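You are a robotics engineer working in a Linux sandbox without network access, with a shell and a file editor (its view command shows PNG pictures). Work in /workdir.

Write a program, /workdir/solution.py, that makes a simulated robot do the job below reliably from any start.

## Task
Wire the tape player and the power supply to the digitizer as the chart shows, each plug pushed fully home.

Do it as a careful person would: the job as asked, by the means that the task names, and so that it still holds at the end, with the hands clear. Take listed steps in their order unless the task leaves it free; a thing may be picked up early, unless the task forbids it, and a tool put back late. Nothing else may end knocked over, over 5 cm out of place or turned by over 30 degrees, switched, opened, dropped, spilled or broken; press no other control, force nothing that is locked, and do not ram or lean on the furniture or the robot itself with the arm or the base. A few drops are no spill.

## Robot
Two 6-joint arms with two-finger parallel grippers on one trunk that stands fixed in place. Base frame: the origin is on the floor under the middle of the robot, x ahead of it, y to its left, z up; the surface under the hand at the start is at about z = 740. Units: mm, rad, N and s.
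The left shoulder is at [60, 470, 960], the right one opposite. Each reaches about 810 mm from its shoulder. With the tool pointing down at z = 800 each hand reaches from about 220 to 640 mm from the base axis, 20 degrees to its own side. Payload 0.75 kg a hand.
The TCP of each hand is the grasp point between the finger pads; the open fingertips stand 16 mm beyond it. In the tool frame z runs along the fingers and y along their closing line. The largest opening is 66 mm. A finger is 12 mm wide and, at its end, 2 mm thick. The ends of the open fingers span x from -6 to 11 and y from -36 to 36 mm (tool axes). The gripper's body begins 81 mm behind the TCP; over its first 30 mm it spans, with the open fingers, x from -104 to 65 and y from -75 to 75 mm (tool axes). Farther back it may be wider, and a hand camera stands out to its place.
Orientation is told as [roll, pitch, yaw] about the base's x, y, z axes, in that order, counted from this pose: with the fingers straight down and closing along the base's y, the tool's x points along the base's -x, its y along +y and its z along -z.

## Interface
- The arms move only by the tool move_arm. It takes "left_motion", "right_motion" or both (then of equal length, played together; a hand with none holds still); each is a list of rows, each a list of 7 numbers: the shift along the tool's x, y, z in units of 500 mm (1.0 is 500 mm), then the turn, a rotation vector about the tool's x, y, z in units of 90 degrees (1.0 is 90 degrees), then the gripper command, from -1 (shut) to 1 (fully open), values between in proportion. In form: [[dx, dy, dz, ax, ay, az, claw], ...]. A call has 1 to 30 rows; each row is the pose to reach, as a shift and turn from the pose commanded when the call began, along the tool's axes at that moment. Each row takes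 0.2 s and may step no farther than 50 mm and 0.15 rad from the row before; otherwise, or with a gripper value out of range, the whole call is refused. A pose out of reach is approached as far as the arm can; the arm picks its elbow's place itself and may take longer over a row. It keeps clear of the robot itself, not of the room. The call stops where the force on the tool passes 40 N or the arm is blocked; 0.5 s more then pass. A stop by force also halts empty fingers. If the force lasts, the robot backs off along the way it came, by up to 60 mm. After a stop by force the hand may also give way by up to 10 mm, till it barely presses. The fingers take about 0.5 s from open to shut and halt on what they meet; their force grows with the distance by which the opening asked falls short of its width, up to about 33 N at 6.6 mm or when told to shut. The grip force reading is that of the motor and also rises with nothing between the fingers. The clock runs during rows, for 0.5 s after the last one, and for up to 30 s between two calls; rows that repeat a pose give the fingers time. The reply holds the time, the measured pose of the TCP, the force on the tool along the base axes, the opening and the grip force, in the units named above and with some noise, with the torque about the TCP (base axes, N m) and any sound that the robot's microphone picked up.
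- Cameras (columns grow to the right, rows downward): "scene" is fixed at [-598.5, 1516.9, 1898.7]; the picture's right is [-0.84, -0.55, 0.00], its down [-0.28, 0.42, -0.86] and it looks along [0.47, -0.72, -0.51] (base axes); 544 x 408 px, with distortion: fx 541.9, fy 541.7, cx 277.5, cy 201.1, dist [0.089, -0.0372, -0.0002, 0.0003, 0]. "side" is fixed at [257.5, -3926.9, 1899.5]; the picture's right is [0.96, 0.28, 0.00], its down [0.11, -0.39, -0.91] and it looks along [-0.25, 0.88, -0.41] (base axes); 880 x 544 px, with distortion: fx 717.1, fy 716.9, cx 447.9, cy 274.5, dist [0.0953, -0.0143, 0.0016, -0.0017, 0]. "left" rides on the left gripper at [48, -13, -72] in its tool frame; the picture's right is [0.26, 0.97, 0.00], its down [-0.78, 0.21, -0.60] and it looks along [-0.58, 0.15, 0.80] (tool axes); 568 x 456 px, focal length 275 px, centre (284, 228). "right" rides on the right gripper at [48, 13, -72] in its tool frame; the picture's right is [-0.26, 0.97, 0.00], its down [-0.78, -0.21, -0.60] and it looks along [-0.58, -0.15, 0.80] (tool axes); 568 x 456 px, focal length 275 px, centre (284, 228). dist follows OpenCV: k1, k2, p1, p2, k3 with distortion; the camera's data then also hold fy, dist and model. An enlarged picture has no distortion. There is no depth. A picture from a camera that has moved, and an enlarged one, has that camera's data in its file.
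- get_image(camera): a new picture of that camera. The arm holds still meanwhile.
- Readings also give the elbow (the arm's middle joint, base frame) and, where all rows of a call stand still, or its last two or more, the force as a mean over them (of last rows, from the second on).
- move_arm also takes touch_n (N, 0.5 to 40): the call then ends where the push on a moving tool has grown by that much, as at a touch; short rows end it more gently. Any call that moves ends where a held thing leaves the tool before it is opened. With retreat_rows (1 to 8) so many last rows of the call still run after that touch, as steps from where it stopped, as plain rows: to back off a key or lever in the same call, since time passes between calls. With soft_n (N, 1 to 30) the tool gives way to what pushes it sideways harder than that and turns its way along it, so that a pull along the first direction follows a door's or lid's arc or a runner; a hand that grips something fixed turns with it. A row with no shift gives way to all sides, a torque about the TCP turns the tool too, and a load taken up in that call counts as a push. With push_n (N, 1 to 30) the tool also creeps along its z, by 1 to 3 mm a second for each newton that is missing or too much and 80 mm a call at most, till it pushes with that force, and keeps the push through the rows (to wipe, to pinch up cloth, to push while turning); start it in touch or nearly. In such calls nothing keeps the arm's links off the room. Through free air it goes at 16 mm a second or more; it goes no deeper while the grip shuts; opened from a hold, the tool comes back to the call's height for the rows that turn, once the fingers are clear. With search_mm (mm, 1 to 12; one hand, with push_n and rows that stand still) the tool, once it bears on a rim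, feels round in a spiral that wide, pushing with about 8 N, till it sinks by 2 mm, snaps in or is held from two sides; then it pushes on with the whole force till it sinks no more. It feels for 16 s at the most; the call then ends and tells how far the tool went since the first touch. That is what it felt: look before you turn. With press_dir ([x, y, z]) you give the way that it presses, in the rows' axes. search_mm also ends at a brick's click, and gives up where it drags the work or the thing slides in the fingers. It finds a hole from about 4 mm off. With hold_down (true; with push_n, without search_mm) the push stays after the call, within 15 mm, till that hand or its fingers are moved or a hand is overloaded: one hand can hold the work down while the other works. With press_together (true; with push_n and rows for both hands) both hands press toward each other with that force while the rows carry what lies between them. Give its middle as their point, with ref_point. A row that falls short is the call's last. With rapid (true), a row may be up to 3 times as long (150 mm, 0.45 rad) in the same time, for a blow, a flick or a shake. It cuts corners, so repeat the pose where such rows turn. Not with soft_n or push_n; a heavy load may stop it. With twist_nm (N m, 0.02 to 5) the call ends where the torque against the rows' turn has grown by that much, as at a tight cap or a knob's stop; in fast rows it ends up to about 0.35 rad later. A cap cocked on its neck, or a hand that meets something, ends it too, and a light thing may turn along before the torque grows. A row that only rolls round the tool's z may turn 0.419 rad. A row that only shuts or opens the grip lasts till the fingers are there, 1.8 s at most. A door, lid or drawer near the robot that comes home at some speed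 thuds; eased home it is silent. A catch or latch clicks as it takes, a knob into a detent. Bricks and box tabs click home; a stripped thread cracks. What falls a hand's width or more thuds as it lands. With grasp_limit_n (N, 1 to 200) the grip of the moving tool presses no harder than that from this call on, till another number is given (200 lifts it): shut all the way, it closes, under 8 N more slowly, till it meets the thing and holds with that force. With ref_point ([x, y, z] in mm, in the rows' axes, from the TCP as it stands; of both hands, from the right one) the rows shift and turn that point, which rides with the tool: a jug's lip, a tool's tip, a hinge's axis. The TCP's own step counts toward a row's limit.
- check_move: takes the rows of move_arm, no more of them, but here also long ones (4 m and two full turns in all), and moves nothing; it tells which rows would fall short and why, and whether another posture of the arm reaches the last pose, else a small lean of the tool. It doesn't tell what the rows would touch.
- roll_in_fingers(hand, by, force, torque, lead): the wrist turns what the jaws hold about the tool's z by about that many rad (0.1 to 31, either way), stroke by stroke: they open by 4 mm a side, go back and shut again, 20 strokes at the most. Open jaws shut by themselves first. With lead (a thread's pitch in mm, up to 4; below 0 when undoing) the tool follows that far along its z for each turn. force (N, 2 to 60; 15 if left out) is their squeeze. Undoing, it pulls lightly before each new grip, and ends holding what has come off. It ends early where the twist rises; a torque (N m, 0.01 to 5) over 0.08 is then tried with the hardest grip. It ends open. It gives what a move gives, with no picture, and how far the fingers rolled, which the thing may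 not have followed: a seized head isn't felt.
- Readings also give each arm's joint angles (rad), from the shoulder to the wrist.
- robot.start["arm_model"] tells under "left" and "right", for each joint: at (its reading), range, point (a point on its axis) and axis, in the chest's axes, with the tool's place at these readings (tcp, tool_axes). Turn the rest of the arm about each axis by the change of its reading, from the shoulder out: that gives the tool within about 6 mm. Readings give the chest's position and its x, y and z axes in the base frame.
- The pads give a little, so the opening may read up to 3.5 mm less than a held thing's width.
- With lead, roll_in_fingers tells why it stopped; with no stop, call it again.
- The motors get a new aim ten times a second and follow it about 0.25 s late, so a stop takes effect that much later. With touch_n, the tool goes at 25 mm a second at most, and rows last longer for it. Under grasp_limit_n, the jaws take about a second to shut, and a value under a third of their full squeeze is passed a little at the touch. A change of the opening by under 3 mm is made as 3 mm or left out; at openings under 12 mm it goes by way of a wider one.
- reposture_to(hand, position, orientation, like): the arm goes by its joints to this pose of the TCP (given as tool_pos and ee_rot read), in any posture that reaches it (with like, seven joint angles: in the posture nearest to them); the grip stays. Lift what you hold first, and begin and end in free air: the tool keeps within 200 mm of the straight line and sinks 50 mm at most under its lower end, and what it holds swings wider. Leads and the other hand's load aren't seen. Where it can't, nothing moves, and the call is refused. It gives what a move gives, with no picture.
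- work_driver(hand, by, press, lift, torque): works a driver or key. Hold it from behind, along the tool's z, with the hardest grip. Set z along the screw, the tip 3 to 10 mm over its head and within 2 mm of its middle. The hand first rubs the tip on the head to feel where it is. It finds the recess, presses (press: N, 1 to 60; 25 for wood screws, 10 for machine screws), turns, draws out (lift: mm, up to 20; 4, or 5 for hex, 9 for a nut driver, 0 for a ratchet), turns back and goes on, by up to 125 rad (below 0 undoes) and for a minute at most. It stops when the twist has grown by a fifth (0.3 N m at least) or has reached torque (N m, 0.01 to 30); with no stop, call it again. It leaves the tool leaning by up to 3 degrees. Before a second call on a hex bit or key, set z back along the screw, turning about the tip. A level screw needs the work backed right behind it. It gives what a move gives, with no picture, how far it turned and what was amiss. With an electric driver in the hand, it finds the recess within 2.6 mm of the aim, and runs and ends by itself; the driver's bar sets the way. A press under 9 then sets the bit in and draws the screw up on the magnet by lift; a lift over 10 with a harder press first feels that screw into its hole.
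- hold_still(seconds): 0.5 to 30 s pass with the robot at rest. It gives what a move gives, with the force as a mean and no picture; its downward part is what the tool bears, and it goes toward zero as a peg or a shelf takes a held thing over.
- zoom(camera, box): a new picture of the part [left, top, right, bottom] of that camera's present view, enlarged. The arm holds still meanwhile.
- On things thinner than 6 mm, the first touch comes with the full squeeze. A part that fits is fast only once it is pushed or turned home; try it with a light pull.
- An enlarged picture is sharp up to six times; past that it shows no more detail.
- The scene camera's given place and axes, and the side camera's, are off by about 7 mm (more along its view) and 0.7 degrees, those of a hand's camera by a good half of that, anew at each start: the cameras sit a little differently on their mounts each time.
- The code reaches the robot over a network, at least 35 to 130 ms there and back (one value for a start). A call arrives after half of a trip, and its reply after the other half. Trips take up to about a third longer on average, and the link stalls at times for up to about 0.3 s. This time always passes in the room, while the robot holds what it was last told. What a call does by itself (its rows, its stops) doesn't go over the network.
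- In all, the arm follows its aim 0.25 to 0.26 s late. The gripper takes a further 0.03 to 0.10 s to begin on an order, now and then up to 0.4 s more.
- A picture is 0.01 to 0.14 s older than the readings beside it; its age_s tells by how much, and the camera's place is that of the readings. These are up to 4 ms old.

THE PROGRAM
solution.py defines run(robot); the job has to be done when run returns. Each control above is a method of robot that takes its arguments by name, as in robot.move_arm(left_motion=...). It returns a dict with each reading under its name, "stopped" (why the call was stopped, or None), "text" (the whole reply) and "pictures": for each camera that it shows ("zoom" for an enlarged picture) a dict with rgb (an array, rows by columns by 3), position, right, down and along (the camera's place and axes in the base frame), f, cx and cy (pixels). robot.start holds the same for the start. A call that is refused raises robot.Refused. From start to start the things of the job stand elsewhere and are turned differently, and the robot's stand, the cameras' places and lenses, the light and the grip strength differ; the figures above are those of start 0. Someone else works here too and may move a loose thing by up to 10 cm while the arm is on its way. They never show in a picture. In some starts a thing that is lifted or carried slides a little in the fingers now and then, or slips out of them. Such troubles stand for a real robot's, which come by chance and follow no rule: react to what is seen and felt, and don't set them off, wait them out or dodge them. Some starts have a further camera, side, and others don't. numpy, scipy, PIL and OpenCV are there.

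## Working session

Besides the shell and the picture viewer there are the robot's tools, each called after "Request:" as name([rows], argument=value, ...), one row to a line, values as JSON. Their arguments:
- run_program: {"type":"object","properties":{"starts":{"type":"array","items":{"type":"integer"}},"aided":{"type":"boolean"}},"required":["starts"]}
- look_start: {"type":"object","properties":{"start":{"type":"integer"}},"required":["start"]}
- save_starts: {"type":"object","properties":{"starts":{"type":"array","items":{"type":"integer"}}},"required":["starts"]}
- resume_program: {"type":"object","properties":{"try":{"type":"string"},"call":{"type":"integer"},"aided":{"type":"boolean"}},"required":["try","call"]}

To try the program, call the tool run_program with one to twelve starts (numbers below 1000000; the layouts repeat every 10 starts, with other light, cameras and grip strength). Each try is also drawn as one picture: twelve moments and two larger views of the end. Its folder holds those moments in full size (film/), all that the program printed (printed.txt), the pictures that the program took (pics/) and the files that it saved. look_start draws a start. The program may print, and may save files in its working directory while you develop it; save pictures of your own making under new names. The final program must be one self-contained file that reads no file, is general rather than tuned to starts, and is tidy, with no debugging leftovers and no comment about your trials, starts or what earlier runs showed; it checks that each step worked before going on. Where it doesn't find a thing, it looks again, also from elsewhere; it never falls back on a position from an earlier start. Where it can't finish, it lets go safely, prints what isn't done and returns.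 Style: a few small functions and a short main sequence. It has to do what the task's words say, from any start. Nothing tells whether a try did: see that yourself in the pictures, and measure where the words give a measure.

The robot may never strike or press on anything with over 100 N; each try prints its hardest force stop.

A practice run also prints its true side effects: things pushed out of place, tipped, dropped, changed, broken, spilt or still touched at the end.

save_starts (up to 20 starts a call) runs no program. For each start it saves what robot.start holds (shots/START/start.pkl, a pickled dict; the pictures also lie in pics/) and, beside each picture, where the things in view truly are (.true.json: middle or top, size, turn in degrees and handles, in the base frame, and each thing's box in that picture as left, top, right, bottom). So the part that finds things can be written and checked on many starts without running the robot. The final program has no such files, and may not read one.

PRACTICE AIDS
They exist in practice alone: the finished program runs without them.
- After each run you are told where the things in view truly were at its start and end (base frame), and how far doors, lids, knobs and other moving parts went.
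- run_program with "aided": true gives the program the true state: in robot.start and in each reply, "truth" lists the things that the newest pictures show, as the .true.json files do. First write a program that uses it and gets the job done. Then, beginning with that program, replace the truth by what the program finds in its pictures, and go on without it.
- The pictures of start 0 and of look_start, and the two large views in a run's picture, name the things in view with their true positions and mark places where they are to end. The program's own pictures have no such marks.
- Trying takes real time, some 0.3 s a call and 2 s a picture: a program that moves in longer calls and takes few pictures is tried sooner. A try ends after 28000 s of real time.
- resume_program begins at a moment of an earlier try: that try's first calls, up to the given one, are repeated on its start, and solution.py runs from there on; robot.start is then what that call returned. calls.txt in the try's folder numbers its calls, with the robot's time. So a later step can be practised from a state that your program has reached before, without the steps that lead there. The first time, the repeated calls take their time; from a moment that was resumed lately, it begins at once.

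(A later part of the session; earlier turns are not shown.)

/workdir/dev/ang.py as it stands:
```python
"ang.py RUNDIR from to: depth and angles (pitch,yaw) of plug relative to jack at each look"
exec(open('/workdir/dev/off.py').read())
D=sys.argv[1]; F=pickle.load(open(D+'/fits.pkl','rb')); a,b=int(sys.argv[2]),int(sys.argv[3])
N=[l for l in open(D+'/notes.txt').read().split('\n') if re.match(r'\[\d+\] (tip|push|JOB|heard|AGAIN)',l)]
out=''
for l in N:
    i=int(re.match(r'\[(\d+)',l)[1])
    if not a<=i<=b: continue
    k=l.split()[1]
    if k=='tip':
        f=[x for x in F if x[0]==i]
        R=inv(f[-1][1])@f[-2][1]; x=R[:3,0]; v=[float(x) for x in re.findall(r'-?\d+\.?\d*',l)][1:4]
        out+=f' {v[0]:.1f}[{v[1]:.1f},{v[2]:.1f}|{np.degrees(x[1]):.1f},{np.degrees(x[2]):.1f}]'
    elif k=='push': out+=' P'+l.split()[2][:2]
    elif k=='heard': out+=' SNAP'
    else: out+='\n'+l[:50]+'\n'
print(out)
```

```bash
cd /workdir; for s in 6 7 9 8; do echo "=== $s"; python3 dev/nn.py runs/034_start2$s | cut -c1-1100; done
```

```text
=== 6
[58] calibration 46 2 6 737 find(147,0.92,0.6,d=-70,58)
[78] JOB yellow [ 408 -122 749] right 24 digitizer find roll0 -10.4 -3.5 3.6 5.0 8.0 |[105] swap| gap[dig y]6.0 |[111] AGAIN yellow digitizer left| gap[dig y]6.6 8.1 STEADYr(2,1,3;F25) SNAP p20:14.5 14.1
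[145] JOB white [306 -27 743] right 16 digitizer find roll0 -14.0 -2.0 2.9 5.8 7.4 |[174] swap| gap[dig w]5.9 |[180] AGAIN white digitizer right| gap[dig w]6.0 8.0 STEADYl(2,2,3;F27) p20:10.1 9.6 SNAP p23:13.5 13.4
[211] JOB black [453 140 743] right 42 digitizer |[215] pick 32.01 -20.0 0.0| |[221] descended 4.42 [0.3 0.8 3.1]| h0.5 find roll-10 -12.6 -3.1 2.4 4.5 5.1 STEADYl(1,-1,3;F28) p20:10.0 6.8(1,2)<3> p20d2:10.2 7.5<2> 1.4 1.1 -3.5(-1,-2) -1.7(-0,2) -3.2 3.1 3.6 4.1 5.7 SNAP p23d1:10.9 10.2
[299] JOB red [ 478 -155 743] right 24 digitizer |[309] RESYNC [ -7. 61.3 3.7 -10.3 8.3 20.3]| find roll0 -12.2 -4.0 2.6 4.6 7.4 STEADYl(1,-0,5;F24) p20:10.0 9.4 SNAP p23:13.5 14.0
[347] JOB black [ 417 -250 743] right 24 power supply find roll0 -11.9 -2.7 2.9 5.1 SNAP p17d2:11.2 10.6
[378] JOB yellow [390 175 743] left 24 tape player find roll0 -12.1 -2.5(-2,1) -3.5 -4.2 -0.4(3,-2) -4.3 1.8 3.6 5.2 7.0 7.1 p20:7.5 7.6 p23:8.1 7.8 p26:9.4 8.3 p27:12.6 9.3 p27:13.0 9.3 gap[tap y]5.3 |[441] AGAIN yellow tape player left| gap[tap y]5.3 7.7 p20:10.8 10.7 SNAP p23:13.2 13.2
[456] JOB white [388 256 743] left 24 tape player find roll10 -12.5 -2.9 3.2 5.1 7.8 SNAP p20:13.8 12.5
[486] JOB red [352 346 743] left 24 tape player find roll10 -13.8 -4.6(1,-3) -3.0 1.4 3.6 6.9 7.6 p20:11.5 11.3 SNAP p23:13.5 13.5 gap[tap r]0.1 gap[tap w]0.4 gap[tap y]0.5 gap[dig y]0.2 gap[dig w]0.5 gap[dig r]-0.1 gap[dig b]1.5 gap[pow b]-0.3
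cpu 69 s, 193 pictures
=== 7
[62] calibration 45 3 6 738 find(145,0.88,0.6,d=-28,25)
[97] JOB black [423 72 745] right 24 digitizer find roll0 -13.2 -2.8(0,2) -4.2 -3.1 2.7 4.4 5.6 STEADYl(-0,-0,2;F24) p20:10.5 h0.6 9.4
[144] JOB yellow [494 16 745] left 24 digitizer |[148] pick 24.0 20.0 0.0| |[154] descended 2.05 [ 1.2 -0.6 1.3]| find roll-10 -13.1 -3.5 3.3 7.3 STEADYr(0,-1,5;F27) SNAP p20:13.7 13.1
[187] JOB white [ 297 -258 745] right 24 digitizer find roll0 -14.8 -3.3 2.5 6.7 8.1 STEADYl(1,0,5;F26) p20:19.9(-9,1) 9.3<10> p20d2:19.0(-8,-0) 9.6<10> 2.0 2.0 -3.1 2.4 4.1 7.1 9.2 SNAP p20d3:14.1 12.9
[248] JOB red [ 475 -177 745] right 24 digitizer find roll0 -14.9<2> -2.8 3.6 4.7 8.1 STEADYl(4,-0,3;F23) p20:10.9 10.5 SNAP p23:14.7 14.8
[294] JOB black [ 363 -329 745] right 24 power supply find roll-20 -10.9 -1.6 4.5 5.8 p17d2:10.8 10.4
[324] JOB yellow [432 333 745] left 24 tape player find roll0 -12.6 -3.7 3.5 7.6 p20:11.1 9.3 SNAP p23:14.5 13.7
[355] JOB white [313 257 745] left 24 tape player find roll10 -12.0 -2.6 3.3 6.0 8.1 p20:11.3 11.0 SNAP p23:14.3 13.9
[386] JOB red [415 345 745] left 24 tape player find roll10 -12.4 -2.8 3.7 4.5 7.7 p20:11.7 11.3 SNAP p23:13.6 13.7 gap[tap r]0.1 gap[tap w]0.7 gap[tap y]0.8 gap[dig y]1.6 gap[dig w]1.6 gap[dig r]-0.1 gap[dig b]1.2 gap[pow b]1.0
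cpu 53 s, 165 pictures
=== 9
[58] calibration 46 3 6 742 find(137,0.86,0.5,d=-52,38)
[73] JOB black [456 69 748] right 24 digitizer |[75] pick 24.0 -10.0 0.0| find roll0 -13.7 -1.4 3.2 5.0 STEADYl(-1,-1,2;F26) p20:9.3 7.1<2> SNAP p23:13.9 11.4<3>
[120] JOB yellow [388 -28 748] left 24 digitizer find roll-10 -12.8 -2.5 -3.2 0.0(1,-2) 0.0(1,-2) -0.2(2,-2) -0.2(1,-2) -0.2(1,-2) -5.5(0,2) 2.8 3.8 6.4 8.4 STEADYr(2,-1,2;F26) SNAP p20:14.5 14.2
[187] JOB white [ 361 -216 748] right 24 digitizer find roll10 -15.6 -2.1 -3.3 2.7 4.2 7.1 8.2 STEADYl(1,0,2;F23) SNAP p20:13.1 13.2
[239] JOB red [ 294 -237 748] right 24 digitizer find roll0 -13.4 -3.3 2.6 4.7 7.7 STEADYl(2,-3,4;F23) SNAP p20:12.6 12.9
[295] JOB black [ 386 -355 748] right 24 power supply find roll-20 -13.0 -2.8 2.2 4.3 5.3 SNAP p17d2:10.1 10.0
[326] JOB yellow [425 343 748] left 24 tape player find roll0 -12.7 -3.2 3.3 4.2 7.4 SNAP p20:13.3 13.0
[357] JOB white [356 269 748] left 24 tape player find roll10 -9.8 -3.5 3.5 4.8 7.5 p20:9.7 9.5 SNAP p23:13.4 13.5
[390] JOB red [338 323 748] left 24 tape player find roll10 -14.7<2> -2.1 3.3 7.1 8.4 SNAP p20:13.5 13.6 gap[tap r]0.3 gap[tap w]0.8 gap[tap y]0.6 gap[dig y]0.8 gap[dig w]1.1 gap[dig r]1.1 gap[dig b]-0.4 gap[pow b]-0.6
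cpu 53 s, 159 pictures
=== 8
[62] calibration 48 2 8 739 find(137,0.89,0.45,d=20,32)
[116] JOB yellow [ 327 -321 746 ] right 24 digitizer |[118] pick 32.01 0.0 0.0| find roll0 -12.4 -3.5 2.9 7.9 SNAP p17d2:17.0 14.8<2>
[165] JOB black [510 -23 750] right 24 digitizer |[176] descended 1.51 [ 0.9 -2.1 -0. ]| find roll0 -11.1 -2.9 2.9 4.8 p17d2:11.4(-1,-2) h0.6 7.1(0,-2)<4> -1.8 -1.7 -3.9 2.4 3.9 5.4 p17d4:15.7(-2,-3) h0.6 8.0<7> 6.5 -0.2<-2> 0.2 -2.9 1.6 4.7 p17d4:15.2(-3,-3) 6.0(-1,-1)<9> -2.3(-1,-2) -2.1(-1,-1) -4.0 2.8 4.0 5.0 p17d4:14.2(-3,-2) 5.5<9> -1.1 -0.9 -3.2 2.5 3.9 5.7 p17d4:14.1(-2,-2) 5.4<8> -2.3 -2.1 -3.9 2.6 4.0 5.5 gap[dig b]5.2 |[272] AGAIN black digitizer right| gap[dig b]5.2 5.3 p17d2:12.7(-2,-2) 6.9<5> gap[dig b]4.2 |[289] AGAIN black digitizer right| gap[dig b]4.2 6.7 p17d2:14.3(-3,-2) 7.2(-1,-2)<7> gap[dig b]4.8 |[306] AGAIN black digitizer right| gap[dig b]4.8 5.0 p17d2:14.4(-4,-0) 5.4<9> gap[dig b]4.8 |[323] AGAIN black digitizer right| gap[dig b]4.9 5.0 p17d2:12.0(-2,-2) 5.2<6> gap[dig b]5.6 |[339] AGAIN black digitizer right| gap[dig b]5.5 h0.6 8.0(-1,-2) p17d2:14.0(-4,-3) h0.6 8.2(-1,-2)<6> gap[dig b]5.9 |[355] AGAIN black digitizer right| gap[dig b]5.9 4.0 4.2 4.3 4.4 4.5<2> p17d2:13.0(-3,0) 4.5<8> gap[dig b]6.1 |[382] AGAIN black digitizer right| gap[dig b]6.0 3.9 3.7 3.
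[448] JOB white [ 305 -153 746 ] right 24 digitizer |[451] pick 24.0 -20.0 0.0| |[459] descended 2.57 [2.7 0.1 1.3]| find roll0 -16.5 -3.3 3.3 7.2 p17d2:12.1 9.7<2> gap[dig w]4.9 |[484] AGAIN white digitizer right| gap[dig w]4.8 9.0 SNAP p17d2:15.9 13.4<2>
[517] JOB red [ 210 -216 746 ] right 24 digitizer |[522] pick 24.0 -20.0 0.0| |[531] descended 1.87 [ 0.3 -0.3 1.3]| find roll-10 -14.3 -3.3 3.7 7.8 SNAP p17d2:15.5 14.7
[574] JOB black [ 210 -371 746 ] right 16 digitizer |[577] pick 32.01 -20.0 0.0| |[585] descended 3.79 [ 2.7 -0.9 2.3]| find roll-10 -16.1 -4.6 1.2(-0,-2) 1.3 3.3 4.7 p17d2:10.2 4.0<6> gap[dig b]4.8 |[614] AGAIN black digitizer right| gap[dig b]4.8 5.2 p17d2:13.4(-3,0) 5.2<8> gap[dig b]4.9 |[634] AGAIN black digitizer right| gap[dig b]4.9 4.9 p17d2:12.5(-3,-1) 4.7<8> gap[dig b]5.3 |[649] AGAIN black digitizer right| gap[dig b]5.2 4.7 p17d2:12.6(-4,-0) 4.7<8> gap[dig b]5.3 |[667] AGAIN black digitizer right| gap[dig b]5.3 4.4 4.5 4.5 p17d2:11.3(-3,-1) 4.6<7> gap[dig b]5.5 |[686] AGAIN black digitizer right| gap[dig b]5.5 3.3 3.6 3.4 3.3 3.5 4.4<3> p17d2:13.8(-5,-2) 5.1<8> |[712] gap: box unclear 28 0.29| find(290,0.8,0.6,d=6,-4) gap[dig b]6.1 |[716] AGAIN black digitizer right| gap[dig b]6.2 3.4 3.7 3.7 4.3 4.4 4.5<2> p17d2:11.3(-4,-1) 3.9<8> gap[dig b]5.9 |[741] AGAIN black digitizer right| gap[dig b]5.8 4.0 3.7 3.6 3.6 4.2 4.6 p17d2:9.8(-3,-1) 3.6<6> gap[dig b]-1.7q0.17 gap[dig b]-1.4q0.13 gap[dig b]-1.1q0.22
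[800] PULL black [ 455 -461 746 ] right [ 382 -276 746 ] 24 [-46 50 0 ] |[807] pinch 2.8| |[814] pulled 2.8|
[839] PULL black [ 416 -437 746 ] right [ 309 -338 746 ] 24 [-12 190 0 ] |[847] descended 1.65 [0.2 0. 1.2]| |[848] !! move_arm stopped in row 1 (right hand): the force on the tool passed | |[848] TROUBLE stopped in row 1 (right hand): the force on the tool passed its limit| |[857] TROUBLE the black lead can't be drawn clear| gap[dig b]-1.6q0.14 gap[dig b]-1.3q0.13 gap[dig b]-1.1q0.14 gap[pow b]-1.4q0.14 gap[pow b]-1.0q0.16 gap[pow b]-1.0q0.14 |[926] TROUBLE the black lead can't be drawn clear| gap[dig b]-1.6q0.12 gap[dig b]-1.3q0.15 gap[dig b]-1.2q0.13 gap[pow b]-1.2q0.14 gap[pow b]-1.1q0.13 gap[pow b]-1.1q0.14
[978] PULL black [ 416 -436 746 ] right [ 323 -350 746 ] 24 [-26 183 0 ] |[988] descended 2.0 [-0.7 -2. 1. ]| |[989] pinch 2.8| |[1004] pulled 2.8|
[1015] PULL black [ 425 -272 746 ] right [ 348 -280 746 ] 24 [-51 -5 0 ] |[1021] descended 1.75 [ 1. -0.3 1.1]| |[1022] pinch 11.6| |[1028] pulled 11.6|
[1034] JOB black [ 425 -272 746 ] right 24 digitizer |[1036] TROUBLE the black plug does not lie as it did|
[1064] JOB black [ 297 -290 746 ] right 24 digitizer find roll-30 -12.8 -3.5 3.6 5.8 SNAP p17d2:14.4(-2,0) 9.5<5>
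[1095] JOB yellow [ 291 -202 746 ] right 24 tape player find roll30 -11.4 -3.6(-2,-1) -4.0 3.5 4.6 7.4 p20:10.1 9.8 SNAP p23:14.4 13.7
[1139] JOB red [542 103 746 ] left 24 False |[1143] pick 24.0 -20.0 0.0| |[1149] descended 1.9 [-0.3 0.3 1.3]| |[1151] laying down [413.9 -69. 746. ] -28.06|
[1180] JOB red [436 -23 746 ] right 16 tape player find roll49 -16.8<2> -3.8 1.5 4.9 8.0 SNAP p20:13.7 13.8
[1227] PULL black [ 438 -263 746 ] right [ 412 -270 746 ] 24 [-75 4 0 ] |[1235] pinch 5.2| |[1243] pulled 5.2|
[1250] JOB black [ 363 -252 746 ] right 42 power supply |[1252] pick 24.0 -10.0 0.0| find roll-10 -9.1 -2.5 4.0 6.1 SNAP p17d2:11.8 10.6
[1276] JOB white [503 84 746 ] right 42 tape player |[1279] pick 24.0 -10.0 0.0| |[1286] laying down [413.9 -69. 746. ] 116.14| |[1291] TROUBLE the white plug can't go into the tape player as it is held|
[1296] JOB white [517 -0 750] right 42 tape player |[1300] pick 24.0 0.0 -0.34| |[1309] descended 4.31 [1.1 1.7 2.9]| |[1312] laying down [413.9 -69. 746. ] 73.27| |[1317] TROUBLE the white plug can't go into the tape player as it is held|
[1322] JOB white [469 -26 750] right 42 tape player |[1326] pick 24.0 0.0 -0.34| |[1335] laying down [ 452.8 -108.4 746. ] 74.7| |[1340] TROUBLE the white plug can't go into the tape player as it is held|
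[1343] JOB white [ 485 -128 746 ] right 16 tape player |[1355] laying down [ 394.4 -128.1 746. ] -62.14| |[1360] TROUBLE the white plug can't go into the tape player as it is held|
[1363] JOB white [ 401 -130 746 ] right 16 tape player find roll30 -12.5 -5.0 -0.1(0,2) 2.7 7.6 p20:10.0 8.9 SNAP p23:14.5 13.2 gap[tap r]0.2 gap[tap w]0.2 gap[tap y]0.5 gap[dig y]0.2 gap[dig w]0.3 gap[dig r]-0.3 gap[dig b]-0.4 gap[pow b]-0.3
cpu 245 s, 524 pictures
```

```bash
cd /workdir; for r in 025 027 028; do echo == $r; grep -E "TRIAL|result" runs/${r}_*/notes.txt | grep -v regrip | cut -c1-170; done; sed -n 1,60p tmp/e9.py | grep -n "TRIAL\|result\|push" | head; python3 dev/nn.py runs/034_start25 292 690 | cut -c500-1500; python3 dev/nn.py runs/034_start24 175 379 | cut -c550-1500; python3 dev/ang.py runs/034_start28 165 272
```

```text
== 025
[0] TRIAL 0 10 0 [7, 8, 9, 10]
[14] result False 7.8/0.0/0 9.1/3.0/-1 9.4/6.2/-1
[25] TRIAL 0 10 6 [10, 12, 14, 16]
[51] result False 7.3/0.2/0 8.5/1.7/2 8.6/8.2/2
[64] TRIAL 0 10 10 [12, 14, 16, 18]
[87] result False 7.6/-0.3/-1 8.8/2.7/3 8.6/10.0/3
[100] TRIAL 9 10 7 [10, 12, 14, 16]
[113] result False 7.3/-0.2/3 7.7/2.5/2 8.6/6.8/2
[126] TRIAL 9 10 10 [12, 14, 16, 18]
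[143] result False 8.1/-0.1/1 10.0/2.7/2 11.0/10.3/2
[154] TRIAL 9 10 13 [14, 16, 18, 20]
== 027
[33] TRIAL 3.5 5 20 4
[40] result False 2.9 10.2/0.3/1 10.1/0.4/1
[51] TRIAL 3.5 7 24 4
[58] result False 2.3 8.9/14.9/1
[71] TRIAL 3.5 5 28 -4
[76] result False 3.0 9.7/8.4/1
[86] TRIAL 3.5 7 32 -4
[99] TRIAL 3.5 6 24 4
[112] result False 2.3 9.3/6.6/2 9.3/15.9/2
[124] TRIAL 3.5 6 28 0
[136] result False 3.0 9.3/6.7/-1 9.7/16.7/-1
[149] TRIAL 3.5 8 28 0
[166] result False 3.7 7.7/7.1/3 7.8/18.2/2
== 028
[0] TRIAL 9.5 0 0
[40] result False w9.3 3:7.8/0.1/1,-0 5:8.4/0.1/0,-1 7:8.1/0.1/1,-2 8:8.2/0.1/1,-2 9:8.5/0.4/1,-2 10:8.6/0.5/2,-2 11:8.9/1.8/2,-1 12:9.7/4.6/2,1
[52] TRIAL 9.5 0 0
[106] result False w9.3 3:8.2/0.2/0,1 5:8.1/0.1/1,1 7:7.9/-0.1/1,-0 8:8.1/-0.0/2,-1 9:8.5/0.3/-2,0 10:9.2/0.3/-3,0 11:9.1/1.3/-2,1 12:9.1/3.3/1,-1 13:6.9/5.3/-3,3
[120] TRIAL 9.5 3 0
[126] TRIAL 8.5 0 0
13:    def push(self, *steps):
45:        note("result regrip", twist(inv(hold(PITCH * DEG)) @ ins.held) / spread(1, 1), ins.tip())
46:    for k, (front, A, D, Ps) in enumerate(TRIALS):
48:        note("TRIAL", front, A, D, Ps)
54:            ins.push(*[(max(x * a, .01), 0, 4 * a, 0) for a in (0, 0, .3, .6, 1, 1, 1)])
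0.5 5.8(2,3) h0.5 -4.7(2,-1) h0.5 -4.4(-2,0) h0.5 5.4(-1,2) h0.5 6.7(-0,2) h0.5 7.5 gap[dig r]-1.5q0.11 gap[dig r]-1.4q0.14 gap[dig r]-1.2q0.23

 b]3.2 5.0 STEADYr(-4,-2,2;F28) p20:6.0 5.4 |[640] !! move_arm stopped in row 7 (left hand): the force on the tool passed i| |[645] TROUBLE stopped in row 7 (left hand): the force on the tool passed its limit | gap[dig b]4.4 |[650] AGAIN black digitizer left| gap[dig b]2.8 5.5 STEADYr(-6,-3,2;F37) p20:6.6 5.7 SNAP p23:9.6(1,3) h0.6 11.1(1,3)


 w]7.4 8.3 STEADYr(4,4,8;F22) p17d2:10.0 10.1 0.5(-2,-0) 0.5(-2,-0) -3.8 3.8 7.0 8.2 p20d2:11.6 11.9 3.3 -2.3(-3,1) -1.8(-3,1) -3.3 3.3 4.9 7.4 p23d1:10.5 9.8 1.1 1.1 -2.7 3.2 7.1 8.8 SNAP p26d1:12.9 13.5


[165] JOB black [510. -23.4 750.4] right 24.0 digi
 -11.1[1.9,-0.4|0.1,-0.0] -2.9[0.3,0.7|-0.3,0.6] 2.9[0.3,0.1|-0.2,0.9] 4.8[0.2,-0.1|-0.4,0.4] P17 7.1[0.1,-2.1|-2.4,2.0] -1.8[0.2,-1.2|-3.1,3.5] -1.7[-0.0,-1.1|-3.2,4.0] -3.9[-0.1,0.6|-0.3,-0.2] 2.4[-0.1,-0.6|0.2,-1.4] 3.9[-0.3,-0.8|0.6,-1.3] 5.4[-0.2,-0.9|1.0,-1.5] P17 8.0[-0.8,-0.6|-1.5,0.7] 6.5[-0.6,-0.1|-1.6,1.8] -0.2[0.2,-0.7|-1.3,2.3] 0.2[0.1,-0.8|-1.3,2.7] -2.9[-0.1,-0.2|0.1,0.0] 1.6[-0.1,-0.5|0.5,-0.9] 4.7[-0.0,-0.5|0.3,-1.8] P17 6.0[-0.7,-1.4|-1.2,-0.6] -2.3[-0.8,-1.5|-2.6,1.2] -2.1[-0.9,-1.4|-2.5,2.2] -4.0[0.2,0.4|-0.4,-0.1] 2.8[0.2,-0.7|-0.7,-0.4] 4.0[0.0,-0.8|-0.9,-0.8] 5.0[0.0,-0.5|-0.9,-0.9] P17 5.5[-0.9,0.3|-2.9,0.4] -1.1[0.3,-0.4|-2.9,0.7] -0.9[0.4,-0.5|-2.7,0.9] -3.2[0.1,0.3|-0.1,-0.1] 2.5[-0.1,-0.4|0.3,-1.4] 3.9[0.1,-0.9|0.2,-2.0] 5.7[0.1,-1.3|-0.2,-0.9] P17 5.4[-0.8,-0.1|-2.2,0.7] -2.3[1.0,0.5|-2.1,1.6] -2.1[0.9,0.5|-2.1,1.9] -3.9[-0.4,0.1|0.2,-0.1] 2.6[-0.1,-0.6|1.1,-0.9] 4.0[0.1,-0.8|1.0,-1.1] 5.5[0.1,-0.4|1.3,-0.1]
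[272] AGAIN black digitizer right
```

```bash
cd /workdir; cat dev/fits.py | head -20; python3 dev/ang.py runs/034_start23 849 1000 | cut -c1-1500; grep -E "^\[(8[5-9].|9[0-2].)\] (held|tip)" runs/034_start23/notes.txt | head -24 | cut -c1-120
```

```text
# fits.py run_dir first last [cols scale] : pictures of the log with the logged fits drawn
exec(open('/workdir/dev/off.py').read())
D='/workdir/runs/'+sys.argv[1]; log=pickle.load(open(D+'/log.pkl','rb')); F=pickle.load(open(D+'/fits.pkl','rb'))
want=eval('['+sys.argv[2]+']'); want=[j for w in want for j in (w if isinstance(w,range) else [w])]
ims=[];lab=[]
for i in want:
    if i>=len(log) or log[i][0] not in('zoom','get_image'): continue
    p=pic(log[i][2]); im=cv2.resize((255*(p['rgb']/255.)**.75).astype(np.uint8),None,fx=2,fy=2)
    for j,rel,pts,good in F:
        if j!=i: continue
        c=carry(rel,pts); px=np.array([p['cx'],p['cy']])+p['f']*c[:,:2]/c[:,2:]
        for u,g in zip(px,good): cv2.circle(im,tuple(np.round(u*8-2).astype(int)),10,(0,255,0) if g else (255,0,255),-1,cv2.LINE_AA,2)
    ims.append(im); lab.append(str(i))
mont(ims,'/workdir/tmp/m0.png',int(sys.argv[3]) if len(sys.argv)>3 else 4,scale=float(sys.argv[4]) if len(sys.argv)>4 else .8,labels=lab)

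[849] JOB white [545.1 119.5 749.4] left 42.0 tape
 -12.6[-1.2,-0.9|1.1,-0.1] -4.7[0.0,-1.2|0.2,-0.2] -0.6[1.0,-2.7|0.9,-0.0] -0.3[1.0,-2.2|1.5,-0.2] -0.9[0.6,-1.1|1.6,-0.5] -0.8[0.6,-1.6|1.8,-0.4] -0.5[0.8,-2.3|2.5,0.1] -6.8[1.6,-0.8|0.5,0.6] -3.6[-1.0,2.6|0.3,0.4] -0.7[-0.2,4.0|0.1,0.4] -2.7[-0.1,1.0|-0.1,-0.1] -0.1[0.6,-2.3|0.2,-0.2] 0.3[0.5,-0.6|0.4,0.2] -1.2[0.6,-1.1|0.2,0.6] 0.7[0.8,-1.9|0.3,0.1] -1.4[0.4,-0.8|0.0,0.4] -7.5[0.4,-2.3|0.3,-0.4] -2.9[-0.1,-1.8|-0.4,0.4] 0.0[0.1,-5.6|0.2,0.7] -5.4[0.4,-2.6|0.1,-0.5] -4.0[0.6,-0.7|0.0,0.1] 0.9[0.7,-1.7|-0.4,1.0] 1.1[0.7,-1.2|-0.5,2.5] 1.5[-0.2,-1.4|0.7,3.4] 2.1[0.2,-1.9|-1.2,5.0] 3.0[0.3,-3.5|-1.8,6.1]
[948] JOB white [553.3 141.8 749.4] left 42.0 tape
 -13.0[-0.0,-1.3|1.1,-0.7] -3.6[1.0,-1.3|0.9,-1.3] -3.6[-0.2,1.0|0.8,-0.2] 0.1[-0.1,0.6|1.1,-0.1] -0.3[-0.1,0.7|1.3,0.1] -0.3[-0.2,0.5|1.4,0.7] -0.5[-0.3,0.2|1.3,0.7] -0.4[-0.2,0.5|1.3,1.1] -5.8[0.1,1.2|0.4,0.6] -3.2[-0.6,1.3|-0.4,0.4] 0.3[-0.5,-2.2|-0.4,-0.1] -0.1[-0.5,-0.2|-0.3,0.3] 0.1[-0.3,-0.3|-0.4,0.0] 0.0[0.2,0.5|-0.3,0.0] 1.0[-0.8,1.8|2.5,-0.0]
[865] tip [-12.6 -1.2 -0.9] 47 0.98 [-0.9 0.1 0.1 -1.1]
[870] tip [-4.7 0. -1.2] 51 1.0 [ 0.6 -0.1 -0.7 -0. ]
[872] tip [-0.6 1. -2.7] 53 0.98 [0.1 0.2 0.3 0. ]
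[874] tip [-0.3 1. -2.2] 53 1.0 [-0.1 -0.2 0.1 -0.1]
[876] tip [-0.9 0.6 -1.1] 56 1.0 [0.2 0.1 0.3 0.2]
[878] tip [-0.8 0.6 -1.6] 55 1.0 [ 0.3 0. -0. -0. ]
[880] tip [-0.5 0.8 -2.3] 52 1.0 [-0.2 -0. -0.1 -0.1]
[882] held 11.3 44 0.55 [-1.5 0.1 -0.1 -0. -0.8 0.3]
[882] tip [-6.8 1.6 -0.8] 50 0.98 [-0.7 -0.4 0.2 0.1]
[887] held 11.3 47 0.57 [ 0.1 0. -0. 0. -0.2 0.1]
[887] tip [-3.6 -1. 2.6] 56 0.93 [ 0.5 0.4 -0.2 -0.2]
[892] held 11.3 48 0.57 [ 1.3 0. 0.1 0. -0.2 0.1]
[892] tip [-0.7 -0.2 4. ] 55 0.86 [ 0.1 0.1 -0.3 0. ]
[896] held 11.3 45 0.54 [ 0.5 -0. 0.1 -0. 0.1 0. ]
[896] tip [-2.7 -0.1 1. ] 55 1.0 [-0. -0.1 -0.2 0.1]
[898] held 11.6 51 0.58 [-0.8 0.2 0.5 -0. -0.6 0.5]
[898] tip [-0.1 0.6 -2.3] 53 1.0 [0.2 0. 0.4 0.1]
[900] held 11.6 47 0.53 [ 0.6 0.1 0. 0. -0.7 0.3]
[900] tip [ 0.3 0.5 -0.6] 54 0.98 [ 0.1 0.1 -0.1 0.1]
[902] held 11.6 50 0.56 [-1.5 0.1 -0.4 0. -0.6 -0.1]
[902] tip [-1.2 0.6 -1.1] 55 0.98 [0.2 0.1 0.1 0.1]
[904] held 11.6 51 0.57 [ 1.7 -0. 0.3 0. 0.2 0.2]
[904] tip [ 0.7 0.8 -1.9] 51 1.0 [-0.2 -0.3 0.3 0. ]
[906] tip [-1.4 0.4 -0.8] 54 0.98 [ 0.2 0.1 -0.4 0.2]
```

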